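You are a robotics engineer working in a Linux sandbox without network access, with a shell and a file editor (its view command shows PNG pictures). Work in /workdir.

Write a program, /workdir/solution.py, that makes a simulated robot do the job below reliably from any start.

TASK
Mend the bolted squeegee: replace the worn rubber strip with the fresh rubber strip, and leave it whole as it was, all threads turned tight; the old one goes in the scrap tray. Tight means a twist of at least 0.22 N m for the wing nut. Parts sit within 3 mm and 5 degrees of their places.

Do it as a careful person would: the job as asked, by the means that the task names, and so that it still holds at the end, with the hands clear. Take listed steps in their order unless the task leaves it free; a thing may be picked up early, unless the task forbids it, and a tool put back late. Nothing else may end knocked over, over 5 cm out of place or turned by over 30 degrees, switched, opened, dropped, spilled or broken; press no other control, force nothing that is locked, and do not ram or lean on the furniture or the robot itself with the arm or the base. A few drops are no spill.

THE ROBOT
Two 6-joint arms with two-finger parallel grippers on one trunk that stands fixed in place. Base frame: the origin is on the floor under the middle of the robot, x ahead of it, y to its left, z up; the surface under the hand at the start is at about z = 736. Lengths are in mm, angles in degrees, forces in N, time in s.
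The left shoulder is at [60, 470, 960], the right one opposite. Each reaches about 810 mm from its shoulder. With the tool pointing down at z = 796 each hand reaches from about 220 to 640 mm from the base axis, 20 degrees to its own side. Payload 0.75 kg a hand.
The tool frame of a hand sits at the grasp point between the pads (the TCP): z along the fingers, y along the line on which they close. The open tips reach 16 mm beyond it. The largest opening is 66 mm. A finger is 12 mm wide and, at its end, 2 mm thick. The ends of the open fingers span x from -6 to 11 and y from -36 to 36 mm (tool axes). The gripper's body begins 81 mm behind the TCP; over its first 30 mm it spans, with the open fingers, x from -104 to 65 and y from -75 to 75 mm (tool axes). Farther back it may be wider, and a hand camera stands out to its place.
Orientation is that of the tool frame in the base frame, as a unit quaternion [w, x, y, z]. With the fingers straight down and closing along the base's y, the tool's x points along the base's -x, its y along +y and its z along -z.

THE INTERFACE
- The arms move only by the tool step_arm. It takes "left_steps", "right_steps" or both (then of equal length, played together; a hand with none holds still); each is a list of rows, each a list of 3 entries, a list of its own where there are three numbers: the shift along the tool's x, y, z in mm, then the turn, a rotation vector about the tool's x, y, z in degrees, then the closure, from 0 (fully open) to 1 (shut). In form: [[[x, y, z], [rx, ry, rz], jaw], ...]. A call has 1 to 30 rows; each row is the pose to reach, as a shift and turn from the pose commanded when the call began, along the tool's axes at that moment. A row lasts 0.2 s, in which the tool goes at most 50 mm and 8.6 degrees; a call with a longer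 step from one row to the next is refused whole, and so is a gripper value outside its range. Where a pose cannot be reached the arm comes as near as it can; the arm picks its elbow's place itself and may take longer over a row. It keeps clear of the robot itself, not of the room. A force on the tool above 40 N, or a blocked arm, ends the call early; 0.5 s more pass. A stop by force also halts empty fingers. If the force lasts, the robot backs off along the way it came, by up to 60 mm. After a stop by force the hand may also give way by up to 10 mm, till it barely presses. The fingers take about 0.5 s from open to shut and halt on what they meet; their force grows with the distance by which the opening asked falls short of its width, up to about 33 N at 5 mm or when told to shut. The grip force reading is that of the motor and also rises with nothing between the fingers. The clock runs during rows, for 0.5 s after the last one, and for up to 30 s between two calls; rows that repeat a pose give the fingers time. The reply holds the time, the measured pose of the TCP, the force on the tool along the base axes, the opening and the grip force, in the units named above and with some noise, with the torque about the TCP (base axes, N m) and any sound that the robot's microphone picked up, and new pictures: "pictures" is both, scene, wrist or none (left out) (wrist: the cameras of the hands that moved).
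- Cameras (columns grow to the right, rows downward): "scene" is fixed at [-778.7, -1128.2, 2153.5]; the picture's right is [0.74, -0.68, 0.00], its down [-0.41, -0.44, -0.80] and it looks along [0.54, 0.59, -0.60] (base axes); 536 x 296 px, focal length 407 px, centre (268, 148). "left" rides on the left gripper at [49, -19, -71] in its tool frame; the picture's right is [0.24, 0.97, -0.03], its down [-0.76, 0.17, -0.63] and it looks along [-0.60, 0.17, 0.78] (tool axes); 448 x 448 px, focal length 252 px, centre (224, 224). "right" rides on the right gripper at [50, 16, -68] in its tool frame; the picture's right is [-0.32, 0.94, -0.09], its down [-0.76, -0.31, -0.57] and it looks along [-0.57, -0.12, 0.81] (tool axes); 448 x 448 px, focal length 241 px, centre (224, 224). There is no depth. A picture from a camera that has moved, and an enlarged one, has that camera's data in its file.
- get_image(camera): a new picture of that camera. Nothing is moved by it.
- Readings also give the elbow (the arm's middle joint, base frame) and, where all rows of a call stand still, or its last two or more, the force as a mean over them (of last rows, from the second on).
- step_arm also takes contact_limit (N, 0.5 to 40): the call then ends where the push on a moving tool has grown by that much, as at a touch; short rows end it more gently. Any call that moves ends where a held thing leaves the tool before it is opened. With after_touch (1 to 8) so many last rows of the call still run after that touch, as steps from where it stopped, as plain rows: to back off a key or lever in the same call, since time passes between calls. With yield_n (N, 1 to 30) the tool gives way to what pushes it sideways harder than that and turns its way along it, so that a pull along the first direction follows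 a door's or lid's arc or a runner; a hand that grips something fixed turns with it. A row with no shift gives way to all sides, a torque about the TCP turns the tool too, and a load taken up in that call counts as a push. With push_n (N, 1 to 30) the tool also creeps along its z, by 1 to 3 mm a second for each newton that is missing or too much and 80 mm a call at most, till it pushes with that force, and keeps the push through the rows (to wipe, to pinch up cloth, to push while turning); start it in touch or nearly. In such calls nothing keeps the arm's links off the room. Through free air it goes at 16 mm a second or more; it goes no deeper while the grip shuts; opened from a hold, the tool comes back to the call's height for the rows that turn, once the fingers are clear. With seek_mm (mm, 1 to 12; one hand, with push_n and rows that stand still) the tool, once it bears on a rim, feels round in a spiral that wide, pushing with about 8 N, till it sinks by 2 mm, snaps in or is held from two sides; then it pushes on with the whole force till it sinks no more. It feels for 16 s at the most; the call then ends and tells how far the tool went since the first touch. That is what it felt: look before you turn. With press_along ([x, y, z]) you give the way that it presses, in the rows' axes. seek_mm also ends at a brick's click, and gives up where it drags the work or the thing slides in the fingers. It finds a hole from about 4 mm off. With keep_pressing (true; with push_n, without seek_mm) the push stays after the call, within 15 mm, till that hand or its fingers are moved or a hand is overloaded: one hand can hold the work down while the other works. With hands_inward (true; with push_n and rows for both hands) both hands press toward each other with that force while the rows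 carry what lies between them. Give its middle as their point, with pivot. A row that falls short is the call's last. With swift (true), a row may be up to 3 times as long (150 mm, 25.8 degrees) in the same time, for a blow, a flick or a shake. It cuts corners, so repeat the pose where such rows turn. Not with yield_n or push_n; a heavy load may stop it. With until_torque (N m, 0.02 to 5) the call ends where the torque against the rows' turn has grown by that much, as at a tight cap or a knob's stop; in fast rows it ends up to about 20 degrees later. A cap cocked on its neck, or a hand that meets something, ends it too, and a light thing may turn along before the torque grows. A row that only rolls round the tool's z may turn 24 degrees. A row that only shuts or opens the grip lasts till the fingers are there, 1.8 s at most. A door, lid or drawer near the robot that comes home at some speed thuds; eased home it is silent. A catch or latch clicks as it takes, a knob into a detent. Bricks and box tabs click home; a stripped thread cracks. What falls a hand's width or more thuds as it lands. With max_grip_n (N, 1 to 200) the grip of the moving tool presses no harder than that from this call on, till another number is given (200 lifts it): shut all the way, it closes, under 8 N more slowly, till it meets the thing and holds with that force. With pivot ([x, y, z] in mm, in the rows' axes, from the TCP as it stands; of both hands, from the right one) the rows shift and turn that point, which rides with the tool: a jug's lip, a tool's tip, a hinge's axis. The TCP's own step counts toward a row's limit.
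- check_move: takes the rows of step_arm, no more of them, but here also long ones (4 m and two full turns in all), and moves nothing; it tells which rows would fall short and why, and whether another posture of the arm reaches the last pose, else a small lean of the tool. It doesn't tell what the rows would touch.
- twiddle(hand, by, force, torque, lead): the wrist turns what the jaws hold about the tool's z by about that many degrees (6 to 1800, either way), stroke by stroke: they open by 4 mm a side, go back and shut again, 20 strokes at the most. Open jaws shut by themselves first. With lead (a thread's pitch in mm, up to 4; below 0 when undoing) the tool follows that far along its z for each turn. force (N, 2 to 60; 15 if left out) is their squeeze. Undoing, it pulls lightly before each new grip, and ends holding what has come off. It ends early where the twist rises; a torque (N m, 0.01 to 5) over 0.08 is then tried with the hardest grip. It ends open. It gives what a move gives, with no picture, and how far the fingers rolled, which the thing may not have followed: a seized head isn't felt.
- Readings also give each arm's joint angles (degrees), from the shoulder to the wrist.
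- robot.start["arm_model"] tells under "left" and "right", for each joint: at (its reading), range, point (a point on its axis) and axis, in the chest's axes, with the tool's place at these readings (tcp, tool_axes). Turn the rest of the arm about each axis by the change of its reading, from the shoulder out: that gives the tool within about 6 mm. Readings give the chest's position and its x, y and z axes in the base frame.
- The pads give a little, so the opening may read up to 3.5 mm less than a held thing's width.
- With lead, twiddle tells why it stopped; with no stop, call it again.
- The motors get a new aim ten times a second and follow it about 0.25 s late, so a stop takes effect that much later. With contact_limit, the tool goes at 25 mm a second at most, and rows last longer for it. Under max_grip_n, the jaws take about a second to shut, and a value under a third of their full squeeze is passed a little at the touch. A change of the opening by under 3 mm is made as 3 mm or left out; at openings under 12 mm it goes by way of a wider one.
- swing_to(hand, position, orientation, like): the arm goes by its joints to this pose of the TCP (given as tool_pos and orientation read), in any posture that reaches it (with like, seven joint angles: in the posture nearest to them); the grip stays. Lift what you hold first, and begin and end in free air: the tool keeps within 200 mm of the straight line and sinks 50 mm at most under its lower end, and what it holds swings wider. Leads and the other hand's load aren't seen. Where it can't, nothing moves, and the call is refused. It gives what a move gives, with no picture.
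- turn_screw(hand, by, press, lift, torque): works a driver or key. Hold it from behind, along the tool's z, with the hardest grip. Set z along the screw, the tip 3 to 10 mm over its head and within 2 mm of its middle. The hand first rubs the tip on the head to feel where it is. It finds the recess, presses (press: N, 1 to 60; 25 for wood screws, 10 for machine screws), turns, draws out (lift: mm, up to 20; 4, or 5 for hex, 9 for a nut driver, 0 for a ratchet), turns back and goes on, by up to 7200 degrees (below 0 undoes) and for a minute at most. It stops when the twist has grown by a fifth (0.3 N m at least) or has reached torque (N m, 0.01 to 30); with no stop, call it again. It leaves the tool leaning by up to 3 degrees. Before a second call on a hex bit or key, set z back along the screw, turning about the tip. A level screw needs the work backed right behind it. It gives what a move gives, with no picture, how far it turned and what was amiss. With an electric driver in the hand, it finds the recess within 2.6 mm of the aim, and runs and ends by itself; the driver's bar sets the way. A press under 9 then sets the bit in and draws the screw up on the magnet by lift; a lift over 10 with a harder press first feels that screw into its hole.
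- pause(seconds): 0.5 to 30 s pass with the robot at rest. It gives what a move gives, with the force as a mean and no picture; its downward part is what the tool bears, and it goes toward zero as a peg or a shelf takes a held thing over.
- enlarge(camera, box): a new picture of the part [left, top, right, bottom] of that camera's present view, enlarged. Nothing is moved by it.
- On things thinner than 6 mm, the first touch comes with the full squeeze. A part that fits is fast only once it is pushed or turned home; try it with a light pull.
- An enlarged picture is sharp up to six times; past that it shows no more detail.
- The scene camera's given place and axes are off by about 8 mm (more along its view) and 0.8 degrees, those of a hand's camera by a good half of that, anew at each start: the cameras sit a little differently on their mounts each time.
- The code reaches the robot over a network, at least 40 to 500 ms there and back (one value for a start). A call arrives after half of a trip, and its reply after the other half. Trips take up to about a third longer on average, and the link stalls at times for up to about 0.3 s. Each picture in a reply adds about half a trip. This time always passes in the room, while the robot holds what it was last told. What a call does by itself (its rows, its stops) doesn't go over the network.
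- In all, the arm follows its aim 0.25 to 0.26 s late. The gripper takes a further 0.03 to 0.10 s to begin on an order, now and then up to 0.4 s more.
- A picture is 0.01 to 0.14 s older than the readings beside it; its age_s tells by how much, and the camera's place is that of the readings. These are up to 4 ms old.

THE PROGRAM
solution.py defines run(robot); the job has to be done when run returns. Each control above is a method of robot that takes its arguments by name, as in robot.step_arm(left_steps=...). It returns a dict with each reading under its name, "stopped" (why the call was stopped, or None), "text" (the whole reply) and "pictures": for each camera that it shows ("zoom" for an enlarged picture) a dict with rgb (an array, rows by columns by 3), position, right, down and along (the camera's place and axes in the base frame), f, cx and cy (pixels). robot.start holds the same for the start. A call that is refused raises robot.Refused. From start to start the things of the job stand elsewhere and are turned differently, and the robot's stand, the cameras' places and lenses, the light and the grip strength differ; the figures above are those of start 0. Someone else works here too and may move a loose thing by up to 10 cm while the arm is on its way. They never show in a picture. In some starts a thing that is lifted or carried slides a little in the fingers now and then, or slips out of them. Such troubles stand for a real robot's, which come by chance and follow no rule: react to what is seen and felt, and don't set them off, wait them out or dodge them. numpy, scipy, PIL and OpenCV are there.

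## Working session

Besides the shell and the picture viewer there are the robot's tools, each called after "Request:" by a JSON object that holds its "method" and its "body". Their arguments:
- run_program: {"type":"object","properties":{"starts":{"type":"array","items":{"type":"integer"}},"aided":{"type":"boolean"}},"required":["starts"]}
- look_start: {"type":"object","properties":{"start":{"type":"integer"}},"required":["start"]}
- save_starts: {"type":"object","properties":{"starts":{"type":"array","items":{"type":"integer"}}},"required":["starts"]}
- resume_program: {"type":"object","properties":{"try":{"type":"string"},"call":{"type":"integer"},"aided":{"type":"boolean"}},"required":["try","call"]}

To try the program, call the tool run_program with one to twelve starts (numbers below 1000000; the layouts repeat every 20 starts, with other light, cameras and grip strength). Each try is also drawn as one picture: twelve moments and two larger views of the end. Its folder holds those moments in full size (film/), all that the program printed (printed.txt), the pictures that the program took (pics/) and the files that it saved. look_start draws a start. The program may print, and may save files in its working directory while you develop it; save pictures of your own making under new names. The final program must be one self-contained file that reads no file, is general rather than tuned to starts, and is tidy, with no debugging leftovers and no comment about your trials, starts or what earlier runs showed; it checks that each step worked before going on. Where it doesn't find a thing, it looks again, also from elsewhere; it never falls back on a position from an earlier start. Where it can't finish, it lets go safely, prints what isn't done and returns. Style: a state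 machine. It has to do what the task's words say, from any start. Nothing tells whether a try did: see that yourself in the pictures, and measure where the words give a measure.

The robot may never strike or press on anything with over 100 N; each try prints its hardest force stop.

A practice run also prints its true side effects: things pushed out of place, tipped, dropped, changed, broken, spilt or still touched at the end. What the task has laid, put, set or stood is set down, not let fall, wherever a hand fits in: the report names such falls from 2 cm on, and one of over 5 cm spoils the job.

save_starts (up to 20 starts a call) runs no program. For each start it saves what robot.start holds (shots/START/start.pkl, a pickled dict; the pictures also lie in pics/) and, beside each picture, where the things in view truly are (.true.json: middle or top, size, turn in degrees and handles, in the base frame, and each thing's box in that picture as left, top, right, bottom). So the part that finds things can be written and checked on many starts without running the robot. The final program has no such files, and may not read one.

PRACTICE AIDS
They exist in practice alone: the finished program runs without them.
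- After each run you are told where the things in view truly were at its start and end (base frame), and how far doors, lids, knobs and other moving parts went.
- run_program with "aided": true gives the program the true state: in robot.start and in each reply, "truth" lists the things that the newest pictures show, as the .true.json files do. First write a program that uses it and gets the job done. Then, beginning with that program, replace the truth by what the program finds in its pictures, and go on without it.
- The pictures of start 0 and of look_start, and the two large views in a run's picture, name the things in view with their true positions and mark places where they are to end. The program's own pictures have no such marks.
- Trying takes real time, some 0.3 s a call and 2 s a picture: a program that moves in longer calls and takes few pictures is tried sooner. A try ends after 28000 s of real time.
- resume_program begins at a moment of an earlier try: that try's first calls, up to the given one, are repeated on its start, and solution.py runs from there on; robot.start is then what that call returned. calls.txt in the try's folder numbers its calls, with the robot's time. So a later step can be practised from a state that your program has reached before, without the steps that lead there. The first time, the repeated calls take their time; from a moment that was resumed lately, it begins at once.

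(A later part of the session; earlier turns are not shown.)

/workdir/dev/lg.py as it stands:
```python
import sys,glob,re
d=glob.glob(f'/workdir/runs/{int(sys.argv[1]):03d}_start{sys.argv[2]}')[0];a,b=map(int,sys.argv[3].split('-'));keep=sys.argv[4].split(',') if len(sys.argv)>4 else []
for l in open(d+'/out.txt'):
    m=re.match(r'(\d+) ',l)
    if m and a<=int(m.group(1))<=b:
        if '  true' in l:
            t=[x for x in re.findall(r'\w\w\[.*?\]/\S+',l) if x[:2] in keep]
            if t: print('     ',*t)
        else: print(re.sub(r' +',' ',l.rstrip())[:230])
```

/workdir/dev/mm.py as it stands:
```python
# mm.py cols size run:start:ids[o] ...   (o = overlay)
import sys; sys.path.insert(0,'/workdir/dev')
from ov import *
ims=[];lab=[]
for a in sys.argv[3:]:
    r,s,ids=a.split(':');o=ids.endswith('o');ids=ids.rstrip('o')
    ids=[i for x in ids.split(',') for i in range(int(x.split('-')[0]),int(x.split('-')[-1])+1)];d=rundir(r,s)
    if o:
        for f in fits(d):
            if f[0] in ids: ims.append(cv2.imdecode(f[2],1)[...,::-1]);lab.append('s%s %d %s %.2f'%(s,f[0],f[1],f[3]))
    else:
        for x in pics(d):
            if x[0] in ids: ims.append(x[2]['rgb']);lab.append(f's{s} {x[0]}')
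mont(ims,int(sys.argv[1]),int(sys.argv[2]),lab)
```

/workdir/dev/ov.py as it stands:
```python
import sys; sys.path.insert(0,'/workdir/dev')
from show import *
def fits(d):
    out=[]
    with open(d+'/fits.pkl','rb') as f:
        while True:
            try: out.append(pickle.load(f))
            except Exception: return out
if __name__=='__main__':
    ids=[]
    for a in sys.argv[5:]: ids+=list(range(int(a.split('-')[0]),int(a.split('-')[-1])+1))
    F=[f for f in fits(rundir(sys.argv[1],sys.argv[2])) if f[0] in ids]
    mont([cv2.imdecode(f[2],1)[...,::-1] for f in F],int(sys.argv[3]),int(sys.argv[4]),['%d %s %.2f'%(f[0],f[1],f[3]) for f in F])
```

```bash
cd /workdir && python3 dev/lg.py 67 258 1014-1040 wi,bo | grep -v " r " | cut -c1-190; python3 dev/lg.py 67 258 1120-1165 wi,bo | grep -v " r " | cut -c1-150; grep "1029 !!!" runs/067_start258/out.txt; python3 dev/mm.py 3 420 67:258:1019-1040,1122-1140; python3 -c "
import cv2;print(cv2.imread('/workdir/pics/m.png').shape)"
```

```text
1014 l move [437.6 199.6 858.6] err [ 1.2 0. 1.9 -0.1 -0.2 0. ] q5 25
      bo[434, 116, 764]/-116/0 wi[468, 190, 765]/139/74 wi[407, 129, 783]/-170/0 wi[563, 343, 765]/92/0
1015 SEE wing nut 0.34 FAIL [467.7 196.6 750.7] h 49.4 d [ 2.5 -1.1 1.6 2.1 1.7 -0.6]
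1015 SEE wing nut 0.74 [462.5 190.1 756.4] h -10.8 d [2.1 1.3 0.1 1.8 1.1 0.3]
1015 SEE wing nut 0.83 [462.7 190.1 756.6] h -9.1 d [0.2 0. 0.2 1.1 1. 0.7]
1015 SEE wing nut 0.82 [462.7 190. 756.7] h -8.9 d [-0. -0.1 0.1 0.2 0.3 -0. ]
1016 l move [462.7 190. 831.7] err [-0.5 -0.4 -0.2 0.1 -0. 0.1] q5 31
      bo[434, 116, 764]/-116/0 wi[468, 190, 765]/139/74 wi[407, 129, 783]/-170/0 wi[563, 343, 765]/92/0
1017 SEE wing nut 0.78 [462.8 189.6 757.5] h -4.2 d [ 0. -0.4 0.9 3.1 2. 1. ]
      bo[434, 116, 764]/-116/0 wi[468, 190, 765]/139/74 wi[407, 129, 783]/-170/0 wi[563, 343, 765]/92/0
1018 SEE squeegee 0.81 [408. 135.7 737.9] h -24.7 d [-0.1 0.4 -1.4 0.1 0.2 -0. ]
1018 === STATE fish_out wing nut
1019 l move [470.2 193.5 804.2] err [ 1. 0.1 1.2 -0.2 -0.2 0.2] q5 5
      bo[434, 116, 764]/-116/0 wi[468, 190, 765]/139/74 wi[407, 129, 783]/-170/0 wi[563, 343, 765]/92/0
1020 SEE wing nut 0.73 [461.2 189.5 759.7] h -14.7 d [-0.8 -0.3 1.1 2.4 -4. 3.7]
1021 l move [469. 193.4 795. ] err [ 1.2 -0.8 0.9 0. -0. -0.1] q5 6
1022 l move [469. 193.4 770. ] err [ 1.1 -1. 1. -0.3 -0.2 -0.1] q5 6
1023 l grip 0 16.8
1024 l move [469.2 193.5 838.6] err [ 1.3 -0.1 3.6 -0.4 -0.4 0.2] q5 5
1026 l move [550.4 515.1 838.6] err [ 0.7 0.9 3.8 0.2 -0.6 0.7] q5 85
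1027 l move [550.4 515.1 768.8] err [ -8.8 2.1 -21.9 -0.1 2.5 0.8] q5 85
1029 !!! SETBACK fish_out left hand out of reach, approached as far as the arm can: row 1 (row 1: the arm can't take that pose from this posture; short by 0.0 mm and 4.0 degrees)
1029 === STATE recover wing nut
1034 l grip 56 56.6
1035 l move [558.7 513. 838.6] err [ 0.2 0.1 -0.8 0.1 -0. -0.2] q5 85
1036 l move [408. 135.7 978.6] err [ 0.1 0.8 2.7 -0.2 0. -0.1] q5 37
      bo[654, 459, 780]/-34/8 wi[579, 510, 789]/-91/82 wi[640, 434, 801]/-88/8 wi[563, 343, 765]/92/0
1037 SEE squeegee 0.17 FAIL [703.5 137.4 745. ] h -170.7 d [-4.8 2.1 6.3 0.3 -1. -0.7]
1038 l move [408. 135.7 978.6] err [ 0.2 -0.2 -2.2 -0.2 0.2 0.3] q5 88
      bo[654, 459, 780]/-34/8 wi[579, 510, 789]/-91/82 wi[640, 434, 801]/-88/8 wi[563, 343, 765]/92/0
1039 SEE squeegee no guess
1040 l move [408. 375.7 978.6] err [ 0.4 0.8 0.6 -0.1 0.1 -0.2] q5 9
1120 l move [578.8 520.2 849.2] err [ 0.2 -0.3 -0. 0.1 -0.3 -0.1] q5 -9
      bo[654, 459, 780]/-34/8 wi[579, 510, 789]/-91/82 wi[640, 434, 801]/-88/8 wi[563, 343, 765]/92/0
1121 SEE wing nut 0.53 [582.7 520.7 776.5] h 175.5 d [ 3.2 0.6 1.3 -0.4 -6.8 3.5]
      bo[654, 459, 780]/-34/8 wi[579, 510, 789]/-91/82 wi[640, 434, 801]/-88/8 wi[563, 343, 765]/92/0
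1122 SEE squeegee 0.38 FAIL [630. 441.7 755.5] h 53.5 d [-0.9 -5.2 -0.5 0.1 0.1 -4.5]
1122 SEE squeegee 0.38 FAIL [630. 441.7 755.5] h 53.5 d [-0.9 -5.2 -0.5 0.1 0.1 2.5]
1122 === STATE fish_out wing nut
1123 l move [578.8 525.1 823.6] err [ 1.4 -1.2 1.6 -0.1 -0.2 -0.1] q5 48
      bo[654, 459, 780]/-34/8 wi[579, 510, 789]/-91/82 wi[640, 434, 801]/-88/8 wi[563, 343, 765]/92/0
1124 SEE wing nut 0.69 [582.9 520.7 779.4] h 153.3 d [-0.3 -0. 1.7 6.8 -1.6 3.8]
1125 l move [578.4 524.4 816. ] err [ 0.5 -0.6 0.8 -0.1 -0.2 -0.2] q5 48
1126 l move [578.4 524.4 791. ] err [ 0.9 -0.2 0.3 -0.1 -0.2 -0.1] q5 48
1127 l grip 0 16.0
1128 l move [577.3 524.6 838.6] err [-0. -0.1 -0.9 0. 0. -0.1] q5 48
1129 l move [550.4 515.1 838.6] err [-0.1 -1.9 -0.9 -0.1 0.1 -0.1] q5 19
1130 l move [550.4 515.1 768.8] err [ 0.9 -2.3 -1.1 -0.1 -0.3 0.1] q5 19
1131 l grip 44 44.8
1132 l move [549.6 515.8 807.6] err [-0.7 -0.3 -1.1 -0. 0. -0.1] q5 19
1133 l move [550.3 516.1 838.6] err [-0.9 0. -1.1 0.1 0. -0.2] q5 19
1134 l move [462.9 446.9 978.6] err [ 0.3 -0.3 1.5 0. 0.1 -0.2] q5 -1
      bo[683, 455, 777]/-21/7 wi[552, 518, 762]/-144/90 wi[675, 425, 796]/-75/7 wi[563, 343, 765]/92/0
1135 SEE squeegee 0.82 [667.8 441.7 749.5] h 70.4 d [-5.6 -2. 10.9 2.6 6.6 0.5]
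1135 SEE squeegee 0.85 [667.6 441.7 749.7] h 70.5 d [-0.2 -0. 0.2 0.1 0.1 0.1]
1136 l move [480. 508.8 858.6] err [-1.3 -0.6 0.9 -0.1 -0.3 0. ] q5 -8
      bo[683, 455, 777]/-21/7 wi[552, 518, 762]/-144/90 wi[675, 425, 796]/-75/7 wi[563, 343, 765]/92/0
1137 SEE wing nut 0.49 FAIL [542.2 522.5 747.6] h 77.0 d [-1.3 -2.1 -1.5 -1.5 3.1 -3. ]
1137 SEE wing nut 0.68 [551.5 520.6 756.7] h -142.1 d [ 1. -2. 0.5 0.6 -0.8 -2.2]
1137 SEE wing nut 0.68 [551.7 520.2 758.3] h -121.1 d [-0.1 -0.7 0.5 4.2 2.6 -3.3]
1137 SEE wing nut 0.63 [551.7 520.5 758.3] h 57.7 d [-0. 0.3 -0. -0. 0.4 -0.3]
1138 l move [551.7 520.5 833.3] err [ 1.7 -0.2 1.1 -0.1 -0.2 0.2] q5 -10
      bo[683, 455, 777]/-21/7 wi[552, 518, 762]/-144/90 wi[675, 425, 796]/-75/7 wi[563, 343, 765]/92/0
1139 SEE wing nut 0.75 [550.9 519.8 756.7] h 26.6 d [-0.4 -0.5 -0.3 -1.2 -1.9 2.5]
1139 === STATE pick_tipped wing nut
1141 l move [536.1 539.5 838.6] err [ 0.1 0. -2.1 -0. 0.2 0.3] q5 82
1142 l move [536.1 539.5 796.2] err [ 1.1 -0.5 1. 0.1 -0.2 0.1] q5 77
      bo[683, 455, 777]/-21/7 wi[552, 518, 762]/-144/90 wi[675, 425, 796]/-75/7 wi[563, 343, 765]/92/0
1143 SEE wing nut 0.72 [551.6 518.5 756.3] h 54.7 d [ 0.4 -1.6 -1.6 3.8 0.9 -3.8]
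1144 l move [537.3 538.5 784.7] err [ 1.3 -1.1 -0.3 -0.3 0. -0. ] q5 75
1145 l move [537.3 538.5 764.7] err [ 0.2 -0.9 -0.4 -0.1 -0.2 0.1] q5 73
      bo[683, 455, 777]/-21/7 wi[552, 518, 762]/-144/90 wi[675, 425, 796]/-75/7 wi[563, 343, 765]/92/0
1146 SEE wing nut 0.64 [551.5 518.3 756.2] h 41.2 d [-0.1 -0.2 -0.1 3.6 1.5 -0. ]
1149 l settle 3 [-0. -0.6 0. 0.3 -0. -0.2]
1150 press 4.0 [536.9 538.9 765.1]
1151 l grip 0 32.6
1152 l move [536.7 539.2 810.1] err [-0.6 -1.4 -1.9 -0.4 0.2 -0.1] q5 78
      bo[683, 455, 777]/-21/7 wi[552, 520, 808]/-145/90 wi[675, 425, 796]/-75/7 wi[563, 343, 765]/92/0
1153 SEE wing nut 0.69 FAIL [552.4 520. 803.1] h 40.3 d [ 0.3 0.2 0. 0.2 -0.3 -0.3] loc [18.4 0.3 20. ]
1153 SEE wing nut 0.65 [552.5 520.1 803.6] h 41.6 d [ 0.3 0.3 0.6 1. -1.6 -0.1] loc [18.6 -0.1 19.4]
1153 === STATE park wing nut
1154 l move [537.3 540.6 838.6] err [-1.1 -1.3 -1.5 -0.2 -0.2 -0.2] q5 82
1155 l move [455.3 433.5 878.2] err [ 0.8 -0.5 1. -0.1 -0.2 0.1] q5 -6
      bo[683, 455, 777]/-21/7 wi[450, 427, 867]/89/62 wi[675, 425, 796]/-75/7 wi[563, 343, 765]/92/0
1156 SEE parts board 0.89 [486.3 430.3 738.8] h 3.5 d [ 1.3 0.8 0.6 0.2 0.3 -0.1]
1157 l move [551.7 516.1 838.6] err [-0.1 0.4 0. -0.1 -0.1 0.4] q5 -126
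1158 l move [551.7 516.1 803.5] err [ 0.8 0.1 1.5 -0.2 -0.4 0.2] q5 -145
      bo[683, 455, 777]/-21/7 wi[563, 506, 792]/96/16 wi[675, 425, 796]/-75/7 wi[563, 343, 765]/92/0
1159 SEE wing nut 0.56 FAIL [551.2 516.2 775.2] h -176.0 d [-0.1 0.4 0.1 0.1 -0.9 -0. ] loc [18.6 -0.1 19.4]
1159 SEE wing nut 0.60 [550.1 516.5 775.8] h -176.6 d [-1.2 0.7 0.7 0.5 -0.8 -0.7] loc [19. 0.5 18.1]
1160 l move [552.9 515.6 787.8] err [ 0. -1. 1. -0.2 -0.2 0.1] q5 -150
1161 l move [552.9 515.6 777.3] err [ 1.4 -0.9 0.5 -0.5 -0.5 -0.1] q5 -155
1162 l grip 44 44.7
1163 l move [551.8 517.1 807.3] err [-1.7 -0.5 -4.3 -0.1 0.3 0.1] q5 -141
      bo[683, 455, 777]/-21/7 wi[560, 507, 765]/97/0 wi[675, 425, 796]/-75/7 wi[563, 343, 765]/92/0
1164 SEE wing nut 0.84 [551.7 516.9 748.3] h -170.0 d [-0.1 -0.1 -2. -2.8 -1.2 6.7]
1164 === STATE slide_home wing nut
1165 l move [553.5 517.6 838.6] err [-0.9 -0.4 -4.4 0. 0.4 -0. ] q5 -124
1029 !!! SETBACK fish_out left hand out of reach, approached as far as the arm can: row 1 (row 1: the arm can't take that pose from this posture; short by 0.0 mm and 4.0 degrees)
(1260, 1260, 3)
```

```bash
cd /workdir && ls && ls dev && cmp solution.py dev/final_063.py && echo same && wc -l src/*.py && diff -r src dev/src_063 | head -400
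```

```text
dev
mk.sh
mont.py
pics
runs
shots
solution.py
src
start0
summ.py
__pycache__
ba.py
base.py
bs.py
core.py
crop.py
e1.py
e2.py
e3.py
e4.py
e5.py
ex10.py
ex9.py
fi.py
final_054.py
final_060.py
final_063.py
gs.py
harness.py
hts.py
inject
js.py
lag.pkl
lagdata.py
lagplot.py
lg.py
lift.py
limit
m1.py
main.py
mk258.py
mm.py
ni.py
nutstat.py
nutz.py
o.pkl
o2.pkl
old.py
ov.py
p1.py
pm.py
q5.py
r246.py
r258.py
r54.py
r54b.py
r54c.py
r54d.py
r56.py
r56b.py
r66.py
raw.py
rp.py
sc.py
show.py
snd.py
snug.py
spins.py
src_054
src_060
src_063
story.py
sub.py
t1.py
t10.py
t11.py
t12.py
t13.py
t14.py
t2.py
t20.py
t21.py
t22.py
t3.py
t30.py
t4.py
t5.py
t6.py
t7.py
t8.py
t9.py
tq.py
vis.py
ws.py
yawstat.py
zb.py
same
  227 src/1_shapes.py
  176 src/2_vision.py
  220 src/3_arm.py
  286 src/4_scene.py
  811 src/5_job.py
 1720 total
diff -r src/1_shapes.py dev/src_063/1_shapes.py
168d167
< HUB_MIDDLE, WING_TIPS = 7., 17.            # heights over a nut's foot
192,196d190
< 
< 
< def bar_shadow():
<     """The strip's foot behind the bar, which lies too dark to be traced."""
<     return [block((12, 15), (-100, 100), (-9, -8.5), BLIND, traced=False)]
diff -r src/4_scene.py dev/src_063/4_scene.py
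16,18c16,17
< # How parts lie that have tipped over: a nut on one wing or both, propped up or cocked on a stud;
< # a flat part against something or on edge.
< ON_SIDE = [frame((0, 0, 7.1), (0, lean, 0)) @ spin(roll) for lean, roll in ((90, -18), (90, 18), (75, -40), (75, 40))] + \
---
> # How parts lie that have tipped over: a nut on one wing or both or cocked on a stud, a flat part against something or on edge.
> ON_SIDE = [frame((0, 0, 7.1), (0, 90, 0)) @ spin(roll) for roll in (-18, 18)] + \
84,85c83
<         self.bar = Part("clamp bar", bar_shape(), .45, (0, 0, BAR_SEAT), (-30, 0, REST_TOP), (0, 0, 2.8), 90, 24,
<                         bar_shape() + bar_shadow())
---
>         self.bar = Part("clamp bar", bar_shape(), .45, (0, 0, BAR_SEAT), (-30, 0, REST_TOP), (0, 0, 2.8), 90, 24)
153,156c151,154
<     def crowding(self, part, tool):
<         """How far other things stand above the fingertips of a tool that straddles a part."""
<         tips = apply(tool, [(along, side * (part.width / 2 + out), TIPS)
<                             for side, out, along in product((-1, 1), (2, 5, 8), range(-10, 11, 4))])
---
>     def crowding(self, part, y):
>         """How far other things stand above fingertips that take a flat part this far from its middle."""
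>         tips = apply(part.pose, [part.hold * (1, 0, 1) + (side * (part.width / 2 + out), y + along, 0)
>                                  for side, out, along in product((-1, 1), (2, 5, 8), range(-8, 9, 4))])
diff -r src/5_job.py dev/src_063/5_job.py
15c15
< SETBACKS, KNOCK = 30, 4          # how many are borne before giving up, and for how many a stop by force counts
---
> SETBACKS = 30                    # how many are borne before giving up
166,176d165
<     def pinch(self, nut, along, yaw, lean=0.):
<         """The tool's pose with its tips down at the ground, round a place along a fallen nut's axis."""
<         tips = apply(nut.pose, (0, 0, along * self.scene.scale))
<         tips[2] = min(apply(nut.pose, solid.points)[:, 2].min() for solid in nut.shape) + 2.5
<         return over(np.eye(4), tips, yaw, lean) @ up(-TIPS)
< 
<     def hemmed_in(self, nut):
<         """Whether a fallen nut lies where the fingers have no room at its wing tips."""
<         tool = self.pinch(nut, WING_TIPS, heading(nut.pose @ spin(90)) + 90)
<         return nut.astray and nut.carrier is None and self.scene.crowding(nut, tool) > 3
< 
274,284d262
<     def first_turn(self, top):
<         """Gives the held nut half a turn on its stud. One that was barely on has to sink with that, or is turned back."""
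<         arm = self.left
<         deep, wrist = self.on_studs(self.part, top - 3.7), arm.angles[5]
<         arm.roll(175, until_torque=2 * SNUG)
<         caught = deep or self.is_on(top - 3)
<         if not caught:
<             arm.roll(arm.angles[5] - wrist)
<         arm.press(0)
<         return caught
< 
393,394d370
<         if self.part in scene.nuts and self.hemmed_in(self.part):
<             return self.fish_out
495,496c471
<             grasps = {y: frame(y * part.pose[:3, 1]) @ self.grasp(part) for y in (0, 20, -20, 40, -40)}
<             part.hold[1] = min(grasps, key=lambda y: scene.crowding(part, grasps[y]) + abs(y) / 10)
---
>             part.hold[1] = min((0, 20, -20, 40, -40), key=lambda y: scene.crowding(part, y) + abs(y) / 10)
523,527c498,504
<             lengthwise = heading(part.pose @ spin(90))
<             if nut:
<                 return self.pinch(part, WING_TIPS, lengthwise + np.copysign(90, part.pose[2, 0]), choice)
<             place = apply(part.pose, part.hold * (1, 0, 1) + (0, 25, 0))
<             return over(up(TIPS), place, lengthwise + choice) @ frame((-PAD[0], 0, 0))
---
>             if not nut:
>                 place = apply(part.pose, part.hold * (1, 0, 1) + (0, 25, 0))
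>                 return over(up(TIPS), place, heading(part.pose @ spin(90)) + choice) @ frame((-PAD[0], 0, 0))
>             tips = apply(part.pose, (0, 0, 17 * scene.scale))
>             tips[2] = min(apply(part.pose, solid.points)[:, 2].min() for solid in part.shape) + 2.5
>             toward_wings = heading(part.pose @ spin(90)) + np.copysign(90, part.pose[2, 0])
>             return over(np.eye(4), tips, toward_wings, choice) @ up(-TIPS)
544,577d520
<     def fish_out(self):
<         """Pinches a hemmed-in nut from where there is room, and lays it on its spot with the wings toward the robot."""
<         scene, arm, nut = self.scene, self.left, self.part
< 
<         def goal(yaw, shift):
<             return self.pinch(nut, HUB_MIDDLE, heading(scene.handle.pose) + yaw) @ frame((shift, 0, 0))
< 
<         def cost(choice):
<             return 100 * scene.crowding(nut, goal(*choice)) + 30 * abs(choice[1]) + arm.strain(goal(*choice))
< 
<         shifts = range(-6, 7, 2)
<         yaw, shift = min(product(range(0, 360, 30), shifts), key=cost)
<         arm.opening = nut.width + 10
<         self.travel(arm, up(35) @ goal(yaw, shift - PAD[0]))
<         scene.track(nut, arm.look())
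<         yaw, shift = min(product([yaw], shifts), key=cost)
<         arm.move(up(25) @ goal(yaw, shift - PAD[0]), 8)
<         arm.move(goal(yaw, shift - PAD[0]), 3)
<         nut.lost = True
<         arm.grip(0)
<         if arm.gap < 2.5:
<             raise Setback("the fingers have missed the wing nut")
<         spot = apply(scene.board.pose, nut.spot + (0, 0, TIPS + 4))
<         carries = [frame(spot, (0, 0, turn)) @ frame(-arm.pose[:3, 3]) for turn in range(0, 360, 30)]
<         carry = min(carries, key=lambda carry: arm.strain(carry @ arm.pose) + 200 * (carry @ nut.pose)[0, 2])
<         self.travel(arm, arm.in_reach(carry @ arm.pose))
<         nut.put(carry @ nut.pose)
<         arm.grip(nut.width + 10)
<         arm.rise(40)
<         self.find_again(nut)
<         if self.hemmed_in(nut):
<             raise Setback("the wing nut is still hemmed in")
<         return self.choose
< 
697c640
<         if not self.is_on(top - 2) or nut and not self.first_turn(top):
---
>         if not self.is_on(top - 2):
701c644,647
<         if not nut:
---
>         if nut:
>             arm.roll(175, until_torque=2 * SNUG)
>             arm.press(0)
>         else:
810,811c756,757
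<             state = job.recover if job.setbacks < SETBACKS else job.give_up
<             job.setbacks += KNOCK if "force" in str(trouble) else 1
---
>             job.setbacks += 1
>             state = job.recover if job.setbacks <= SETBACKS else job.give_up
```

View /workdir/pics/m.png

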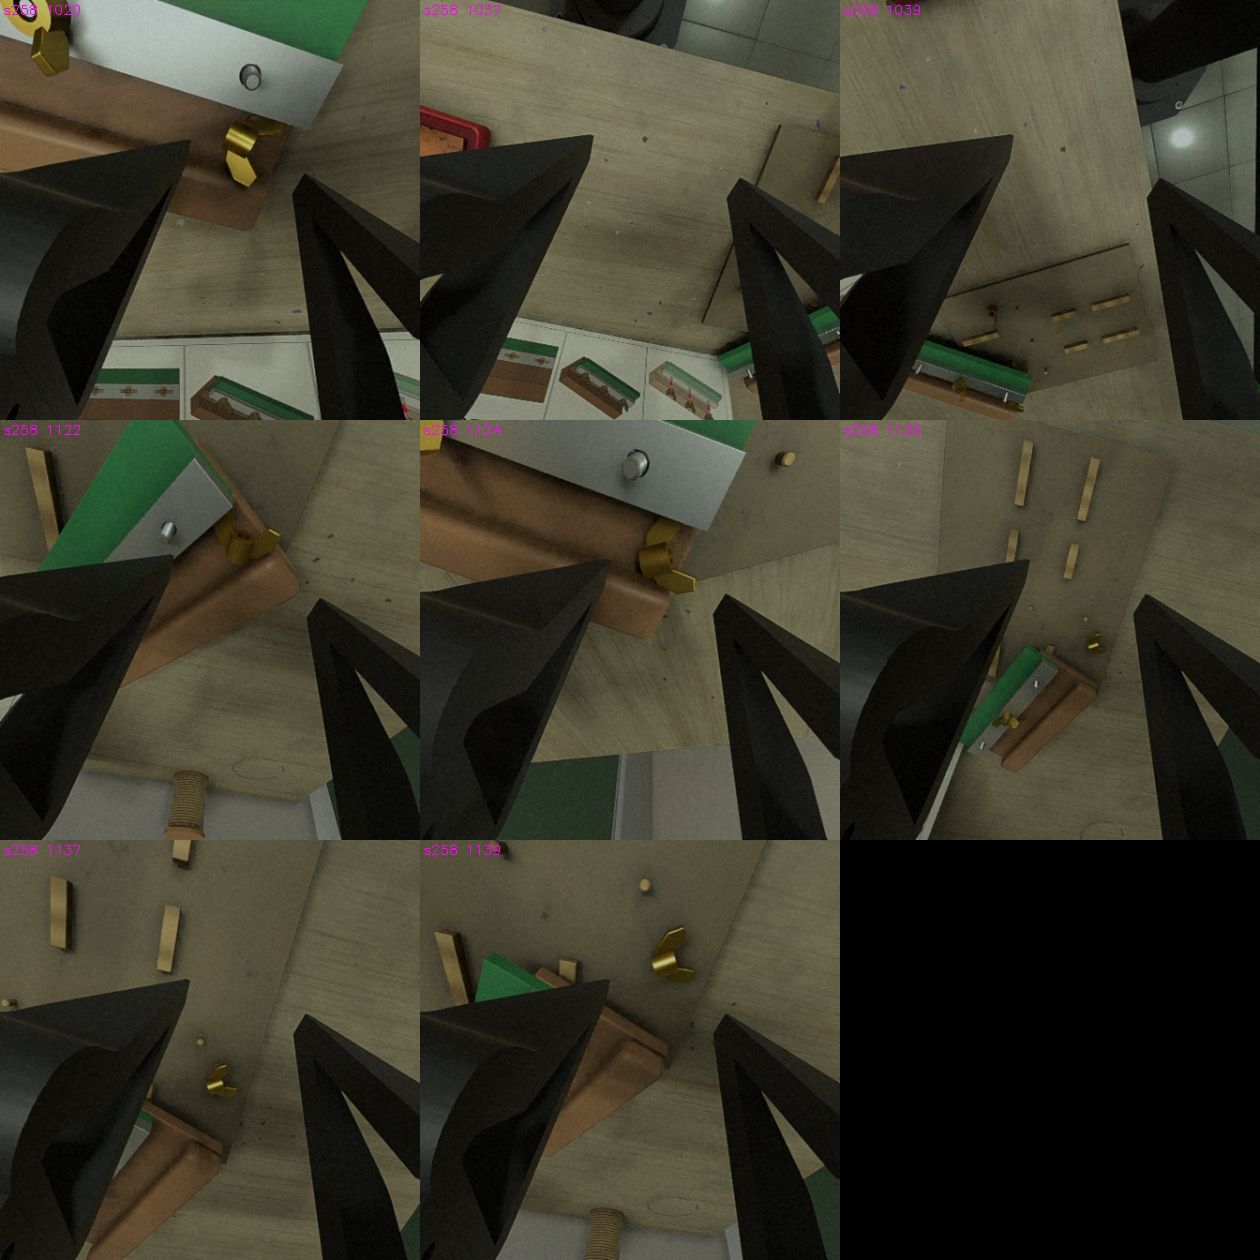

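```bash
cd /workdir && sed -n 1,420p src/5_job.py
```

```text
# --------------------------------------------------------------------- job

CRUISE = 100.                    # height of a travelling TCP over the table
ASIDE = -36.                     # shift at which a held part leaves the squeegee in view
LEAN, NUT_LEAN = 28., 45.        # how far the tool may lean near the table, and when it stands a nut up
WRIST_RANGE = 150.               # how far the last joint is turned at work
STEADY, HOLD_DOWN = 4., 9.       # N that keep the squeegee from turning with a nut
SEATING = 16.                    # N that push a strip or the bar down the studs
SNUG, TIGHT = .06, .4            # N m; the latter with a margin over the .22 asked for
WING_SLACK = 33.                 # turn from square at which fingers on a nut's hub meet a wing
LADEN = 5.                       # sag of an arm that bears the squeegee
BINDING = 16.                    # droop of a strip's end that is caught on its stud
STRAY = 25., 15.                 # shift and turn at which the squeegee is put back
REAIM = (0, 0), (0, .7), (0, -.7), (.7, 0), (-.7, 0)      # shifts of the aim after each miss of the studs
SETBACKS, KNOCK = 30, 4          # how many are borne before giving up, and for how many a stop by force counts

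# Places over a thing, each with a yaw, from which it is surveyed.
HANDLE_STATIONS = ((10, 0, 150), 0), ((0, -60, 100), 0), ((0, -30, 100), -70), ((0, 60, 100), -70), ((0, 60, 100), 20)
STRIP_STATIONS = ((0, 0, 110), 0), ((-12, 40, 70), -80)
TRAY_STATIONS = ((-40, 0, 170), 0), ((-40, 0, 100), 0), ((0, 60, 120), -80), ((0, -60, 120), 80), ((0, -30, 90), 90)


class Job:
    """The state machine. Each state is a method that does one step, checks it and returns the next state."""

    def __init__(self, robot):
        self.left, self.right = Arm(robot, "left"), Arm(robot, "right")
        self.scene = Scene()
        self.part = self.home = None
        self.setbacks, self.hold_down = 0, HOLD_DOWN

    # ---- looking

    def observe(self, thing, arm):
        """Looks at a thing, and once more, closer, if it doesn't show."""
        view = arm.look()
        if not self.scene.track(thing, view) and not self.scene.track(thing, arm.zoom(view, thing.pose[:3, 3], 160)):
            thing.lost = True
            raise Setback(f"the {thing.name} is not where it was")
        return view

    def sights(self, arm, thing, stations):
        """Finds a thing, and looks at it from stations over it, each given as a place and a yaw."""
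        self.find(thing, arm)
        for place, yaw in stations:
            ahead = frame(thing.pose[:3, 3], (0, 0, wrap(heading(thing.pose), 180)))
            arm.move(arm.in_reach(over(ahead, place, yaw)))
            if not arm.camera_found:
                arm.find_camera()
            view = arm.look()
            if not self.scene.track_roughly(thing, view, thing.pose):
                raise Setback(f"the {thing.name} is not where it was")
            yield thing, arm.angles, view, thing.pose

    def true_up(self, arm, sights, tolerance):
        """Corrects the arm's posture by the sights, and gives the size of the things in them, as a factor."""
        offsets, factor, poses, left_over = calibrate(arm, sights)
        if not arm.camera_found or left_over > tolerance * (1 + self.setbacks / 6):
            raise Setback(f"the views of the {arm.side} camera do not agree")
        arm.correct(offsets)
        for thing, pose in poses.items():
            thing.put(pose)
        return factor

    def find(self, thing, arm, near=None):
        """Looks for a thing from one place after another, beginning near a given thing or where it was last."""
        scene, side = self.scene, np.sign(arm.points[0, 1])
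        height = 120 if thing in scene.nuts else 240
        first = thing.pose[:2, 3] if thing.known else near.pose[:2, 3] if near else np.array([400, 180 * side])
        shifts = sorted(product(np.arange(-240, 241, height), repeat=2), key=lambda shift: norm(shift) - .1 * side * shift[1])
        for (x, y), yaw in product(shifts, (0, 60 * side)):
            place = first + (.7 * x, y)
            if 150 < place[0] < 620 and -150 < side * place[1] < 720:
                self.travel(arm, arm.in_reach(over(up(scene.table), (np.clip(place[0], 270, 480), place[1], height), yaw, 20)))
                last = thing.local
                if scene.search(thing, arm.look(), place, 1.15 * height) and (not thing.astray or self.look_closely(thing, arm)):
                    thing.lost = False
                    return
                thing.local = last
        raise Setback(f"the {thing.name} is nowhere to be seen")

    def find_again(self, thing):
        """Finds a lost thing: on the studs if it was there, or else wherever it has got to."""
        scene, arm = self.scene, self.arm_for(thing)
        if thing not in scene.parts:
            self.find(thing, arm, scene.fresh if thing is scene.board else None)
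            return
        if arm is self.left:
            self.find(scene.handle, arm)
        if thing.carrier is scene.handle and self.look_closely(thing, arm):
            thing.lost = False
            return
        thing.attach(None)
        thing.astray = True
        scene.bend(thing, RESTING / 2)
        before = thing.pose
        self.find(thing, arm)
        if thing is scene.bar and thing.pose[:3, 1] @ before[:3, 1] < 0:
            thing.put(thing.pose @ spin(180))
        if norm(error(thing.pose, scene.handle.pose @ frame(thing.seat))[:2]) < 40:
            scene.track(scene.handle, arm.look())
        seated = self.on_studs(thing, thing.seat[2] + 9)
        if seated or thing is scene.worn and self.in_tray(thing):
            thing.attach(scene.handle if seated else scene.tray)
            thing.astray = False

    def look_closely(self, part, arm):
        """Whether the part shows from close above it, from one side or another."""
        for yaw in (0, -60, 60):
            self.travel(arm, arm.in_reach(over(up(75), part.pose[:3, 3], yaw)))
            if self.scene.track(part, arm.look()):
                return True
        return False

    def in_tray(self, part):
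        return norm(apply(inv(self.scene.tray.pose) @ part.pose, part.shape[0].middle) - (0, 0, TRAY_FLOOR)) < 22

    def on_studs(self, part, height):
        """Whether the part sits straight on its studs, no higher than this."""
        local, held = inv(self.scene.handle.pose) @ part.pose, part.carrier is self.left
        if part in self.scene.nuts:
            straight, slack = tilt(local) < (2.8 if held else 8), 3.5
        else:
            straight, slack = tilt(local) < 12 and abs(wrap(heading(local), 180)) < 3, 8 if held else 3.5
        return straight and norm(local[:2, 3] - part.seat[:2]) < slack and local[2, 3] < height

    # ---- moving and holding

    def arm_for(self, thing):
        scene = self.scene
        far = thing is scene.worn and thing.carrier is not scene.handle and thing.pose[1, 3] < 0
        return self.right if far or thing is scene.tray else self.left

    def held(self, arm):
        return next((part for part in self.scene.parts if part.carrier is arm), None)

    def shortfall(self, thing, margin=0.):
        """The shift that a thing needs for the hand to work on it."""
        scene = self.scene
        places = [(-48, 0, 0)] + [nut.seat for nut in scene.nuts] if thing is scene.handle else [thing.hold]
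        return max((self.arm_for(thing).shortfall(place, margin) for place in apply(thing.pose, places)), key=norm)

    def strayed(self):
        """Whether the squeegee is out of reach, or has crept or turned away from where it is worked on."""
        miss = error(self.scene.handle.pose, self.home)
        return self.shortfall(self.scene.handle).any() or norm(miss[:2]) > STRAY[0] or abs(miss[5]) > STRAY[1]

    def travel(self, arm, goal):
        """Goes up, across and down to the goal."""
        cruise = self.scene.table + CRUISE
        if norm(error(arm.pose, goal)[:2]) > 12:
            if arm.pose[2, 3] < cruise - 10:
                arm.rise(cruise - arm.pose[2, 3], 15)
            if goal[2, 3] < cruise - 10:
                arm.move(up(cruise - goal[2, 3]) @ goal)
        arm.move(goal, 25 if goal[2, 3] > cruise - 10 else 12)

    def withdraw(self, arm):
        self.travel(arm, over(up(self.scene.table), (300, .9 * arm.points[0, 1], 250)))

    def grasp(self, part):
        """The tool's pose for taking a part."""
        pose = part.pose if part.leans else level(part.pose)
        return steepened(over(pose, part.hold + (0, 0, TIPS), part.yaw), apply(pose, part.hold), LEAN)

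    def pinch(self, nut, along, yaw, lean=0.):
        """The tool's pose with its tips down at the ground, round a place along a fallen nut's axis."""
        tips = apply(nut.pose, (0, 0, along * self.scene.scale))
        tips[2] = min(apply(nut.pose, solid.points)[:, 2].min() for solid in nut.shape) + 2.5
        return over(np.eye(4), tips, yaw, lean) @ up(-TIPS)

    def hemmed_in(self, nut):
        """Whether a fallen nut lies where the fingers have no room at its wing tips."""
        tool = self.pinch(nut, WING_TIPS, heading(nut.pose @ spin(90)) + 90)
        return nut.astray and nut.carrier is None and self.scene.crowding(nut, tool) > 3

    def straddle(self, arm, thing, goal, opening):
        """Brings the open fingers round a thing, looking on the way. goal() is the tool's pose by the latest look."""
        arm.opening = min(opening, OPEN)
        self.travel(arm, up(30) @ goal())
        self.observe(thing, arm)
        arm.move(up(20) @ goal(), 8)
        arm.move(goal(), 6)
        self.observe(thing, arm)
        arm.settle(goal(), across=.7, yaw=1.)

    @staticmethod
    def close(arm, width):
        arm.grip(0)
        if not -6 < arm.gap - width < 2.5:
            raise Setback(f"the fingers shut on {arm.gap:.0f} mm, not on {width:.0f} mm")

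    def tool_for(self, pose):
        """Where the tool stands when the held part has this pose."""
        return pose @ inv(self.part.local)

    def tool_for_setting(self, pose):
        """Likewise, but where the tool would lean too far, the part is left on an edge from which it sinks into the pose."""
        tool, footprint = self.tool_for(pose), apply(pose, self.part.shape[0].points * (1, 1, 0))
        return steepened(tool, footprint[np.argmax(footprint @ tool[:3, 2])], NUT_LEAN if self.part in self.scene.nuts else LEAN)

    def lift_off(self):
        """Lifts the gripped part off the studs. Where it binds, it goes back down a little and tries again."""
        scene, arm, part, handle = self.scene, self.left, self.part, self.scene.handle
        start, before, strip = arm.pose, level(handle.pose), part in scene.strips
        step, wiggle = (.3, 4) if strip else (1, 1.5) if part is scene.bar else (2, 0)
        on_stud = before[2, 3] + STUD_TOP * scene.scale - part.pose[2, 3]
        clear = on_stud + (15 if strip else 10)
        part.attach(arm)
        scene.bend(part, HANGING)
        # A strip that is held by its bend leans, so that the drooping end does not bind on its stud.
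        tip = part.pose @ frame((0, 100 * scene.scale, 0))
        leaning = tip @ frame(turn=(-3.5 * np.sign(part.hold[1]), 0, 0)) @ inv(tip) @ start
        height, retries = 0., 3 * strip
        while retries >= 0:
            height = min(height + 6, clear) if strip else clear
            arm.move(up(height) @ leaning, step, wiggle)
            view, sag = arm.look(), leaning[2, 3] + height - arm.pose[2, 3]
            free = scene.stands(view, part.pose) and (max(scene.droops(part, view)) <= BINDING if strip else sag < LADEN)
            if free and height == clear:
                # A part that still hangs on the studs would take the squeegee aside with it.
                arm.move(frame(ASIDE * (start if part in scene.nuts else before)[:3, 0]) @ arm.pose, 5)
                free = scene.stands(arm.look(), handle.pose)
                if not free:
                    arm.move(up(height) @ leaning, 5)
            if not free:
                height, retries = max(min(height - 9, on_stud - 9), 0), retries - 1
                arm.move(up(height) @ leaning, 1, wiggle / 2)
            elif height == clear:
                return
        arm.move(start, 1, wiggle / 2)
        handle.put(before)
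        scene.seat(part)
        part.lost = True
        raise Setback(f"the {part.name} binds on the studs")

    def work_in(self):
        """Bears on the held part and rocks it, so that it finds the studs."""
        self.left.press(STEADY)
        for angle in (2, -4, 4, -2):
            self.left.roll(angle)

    def lower(self, goal):
        """Lowers the held part down the studs in short steps, till it is at the goal, sticks, or shifts in the fingers."""
        arm, gap, stalls = self.left, self.left.gap, 0
        while arm.pose[2, 3] > goal[2, 3] + 2 and stalls < 2 and abs(arm.gap - gap) < 1:
            height = arm.pose[2, 3] - goal[2, 3]
            arm.move(up(max(height - 3.5, 0)) @ goal, .5, 2.)
            if arm.pose[2, 3] - goal[2, 3] > height - .7:
                stalls += 1
                self.work_in()

    def is_on(self, height):
        """Whether the held part is seen to be on the studs, no higher than this."""
        scene, arm, part = self.scene, self.left, self.part
        view, droops = arm.look(), [0]
        if part in scene.strips:
            droops = scene.droops(part, view)
            scene.bend(part, np.mean(droops))
        if not (scene.track(part, view) if part in scene.nuts else scene.locate(part, view, [part.pose], HELD)):
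            return False
        scene.track(scene.handle, view)
        return self.on_studs(part, height) and min(droops) > -7

    # ---- turning nuts

    def facing(self, place, way):
        """The tool's pose at a place, looking across the bar, with room for a half turn: way is 1 to screw on, -1 to undo."""
        arm = self.left
        square = arm.handier(over(np.eye(4), place, heading(self.scene.handle.pose)), 90 * way)
        wrist = way * np.clip(way * arm.wrist(square) + (0, 35, -35)[self.setbacks % 3], 25, WRIST_RANGE)
        return square @ spin(arm.wrist(square) - wrist)

    def first_turn(self, top):
        """Gives the held nut half a turn on its stud. One that was barely on has to sink with that, or is turned back."""
        arm = self.left
        deep, wrist = self.on_studs(self.part, top - 3.7), arm.angles[5]
        arm.roll(175, until_torque=2 * SNUG)
        caught = deep or self.is_on(top - 3)
        if not caught:
            arm.roll(arm.angles[5] - wrist)
        arm.press(0)
        return caught

    def face_nut(self, way):
        """Straddles the nut to turn it this way, and gives the wrist's angle."""
        arm, nut = self.left, self.part
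        facing = self.facing(self.grasp(nut)[:3, 3], way)
        self.straddle(arm, nut, lambda: frame(self.grasp(nut)[:3, 3], rotvec(facing)), nut.width + 12)
        return arm.wrist(facing)

    def stroke(self, way, wrist):
        """Takes the nut by its wing tips and turns it to half a turn from the given wrist angle. Tells whether it is snug.

        The squeegee creeps toward the axis of each stroke, so that is set a little toward its home.
        """
        arm, nut = self.left, self.part
        homeward = (apply(self.home, nut.seat) - nut.pose[:3, 3]) * (1, 1, 0)
        grasp = frame(homeward / max(8, norm(homeward))) @ self.grasp(nut)
        phase = heading(inv(arm.pose) @ grasp)
        arm.settle(grasp @ spin(-phase), across=1., height=1.8, lean=1.5, yaw=5.)
        lead_in = way * ((way * phase + 15) % 180 - 15)
        if abs(lead_in) > 3:
            arm.roll(lead_in)
        self.close(arm, nut.width)
        arm.press(STEADY)
        snug = arm.roll(arm.angles[5] - wrist + 180 * way, until_torque=SNUG)
        arm.press(0)
        return snug

    def swing_back(self, wrist):
        """Opens, turns back and gives the nut's height over its seat."""
        arm, nut = self.left, self.part
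        arm.grip(nut.width + 12)
        arm.roll(arm.angles[5] - wrist)
        self.observe(nut, arm)
        return nut.local[2, 3] - nut.seat[2]

    def wrench(self, way, twist):
        """Twists the straddled nut by its hub and the root of a wing, and holds the squeegee down through it.

        Tells whether the nut withstood the twist. That counts only where the fingers kept their place on the hub,
        since fingertips that rub on the bar add to the twist. A squeegee that turns along is next held down harder.
        """
        arm, nut = self.left, self.part
        grasp = arm.handier(self.grasp(nut) @ spin(90 + WING_SLACK * way), 30 * way)
        arm.roll(arm.angles[5] - arm.wrist(grasp))
        arm.settle(grasp @ frame((-2, 0, 1)), across=.8, height=.7, lean=1.5, yaw=3.)
        self.close(arm, HUB_WIDTH * self.scene.scale + 2)
        height, before = arm.pose[2, 3], self.scene.handle.pose
        arm.press(self.hold_down)
        firm = arm.roll(45 * way, 3, until_torque=twist)
        sunk = height - arm.pose[2, 3]
        arm.press(0)
        arm.grip(nut.width + 12)
        arm.rise(sunk + 3, 2)
        self.observe(nut, arm)
        if sunk > 2.5:
            self.hold_down = max(self.hold_down - 2, STEADY)
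        elif way * error(self.scene.handle.pose, before)[5] > 10:
            self.hold_down = min(self.hold_down + 3, 2 * HOLD_DOWN)
        return firm and sunk <= 2.5

    # ---- states

    def survey(self):
        """Finds the squeegee and the fresh strip, and from several views their size and the left arm's true posture."""
        scene, arm = self.scene, self.left
        self.withdraw(self.right)
        sights = [*self.sights(arm, scene.handle, HANDLE_STATIONS), *self.sights(arm, scene.fresh, STRIP_STATIONS)]
        scene.resize(self.true_up(arm, sights, 1.8))
        scene.table, scene.board.lost = scene.handle.pose[2, 3], True
        self.home = frame(self.shortfall(scene.handle, 20)) @ level(scene.handle.pose)
        scene.face(scene.fresh, self.observe(scene.fresh, arm))
        return self.choose

    def survey_tray(self):
        """Finds the scrap tray, and from several views of it the right arm's true posture."""
        scene, arm, tray = self.scene, self.right, self.scene.tray
        sights = scene.find_length(list(self.sights(arm, tray, TRAY_STATIONS)))
        tray.shape = moved(tray.shape, scale=self.true_up(arm, sights, 4.))
        self.withdraw(arm)
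        return self.choose

    def choose(self):
        """Picks the next step from where the parts are."""
        scene, handle = self.scene, self.scene.handle
        if self.setbacks >= SETBACKS:
            return self.give_up
        for arm, survey in ((self.left, self.survey), (self.right, self.survey_tray)):
            if not arm.offsets.any():
                return survey
        for thing in scene.things:
            if thing.lost and not isinstance(thing.carrier, Arm):
                self.find_again(thing)
                if not self.held(self.right) and self.arm_for(thing) is self.right:
                    self.withdraw(self.right)
        dismantling = scene.worn.carrier is handle
        if dismantling:
            due = next(part for part in reversed(scene.parts) if part.carrier is handle)
        else:
            due = next((part for part in scene.parts if not self.done(part)), None)
        self.part = self.held(self.right) or self.held(self.left) or next((part for part in scene.parts if part.astray), due)

        if self.part is None:
            return self.inspect
        if self.part.carrier is self.right:
            return self.scrap
        if self.part.carrier is self.left:
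            if self.part is not due or self.part.lost or self.part.astray or norm(self.shortfall(handle)) > 15:
                return self.park
            return self.hand_over if due is scene.worn else self.fit_on
        if self.part in scene.nuts and self.hemmed_in(self.part):
            return self.fish_out
        if tilt(self.part.pose) > (42, 25)[self.part.tries % 2]:
            return self.pick_tipped
        if self.strayed() and not (self.part.astray and self.part.carrier is None):
            return self.slide_home
        if self.part.carrier is not handle:
            return self.draw_near if self.shortfall(self.part).any() else self.pick
        if dismantling or self.part.astray:
            return self.unscrew if self.part in scene.nuts else self.pick
        if self.part in scene.nuts:
            return self.tighten if self.part.twist else self.screw_on
        return self.press_home

    def done(self, part):
        if part is self.scene.worn:
            return part.carrier is self.scene.tray
        return part.carrier is self.scene.handle and part.fast

    def slide_home(self):
        """Takes the squeegee by an end of its grip and slides it to where it is worked on."""
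        scene, arm, handle = self.scene, self.left, self.scene.handle
        grasps = [over(np.eye(4), np.multiply((60.2, 55 * end, 32), scene.scale), -90 * end, -15) for end in (1, -1)]
        grasp = min(grasps, key=lambda grasp: max(arm.strain(pose @ grasp) for pose in (level(handle.pose), self.home)))
        width = 31.5 * scene.scale
        self.straddle(arm, handle, lambda: level(handle.pose) @ grasp, width + 15)
        self.close(arm, width)
        handle.lost = True
```

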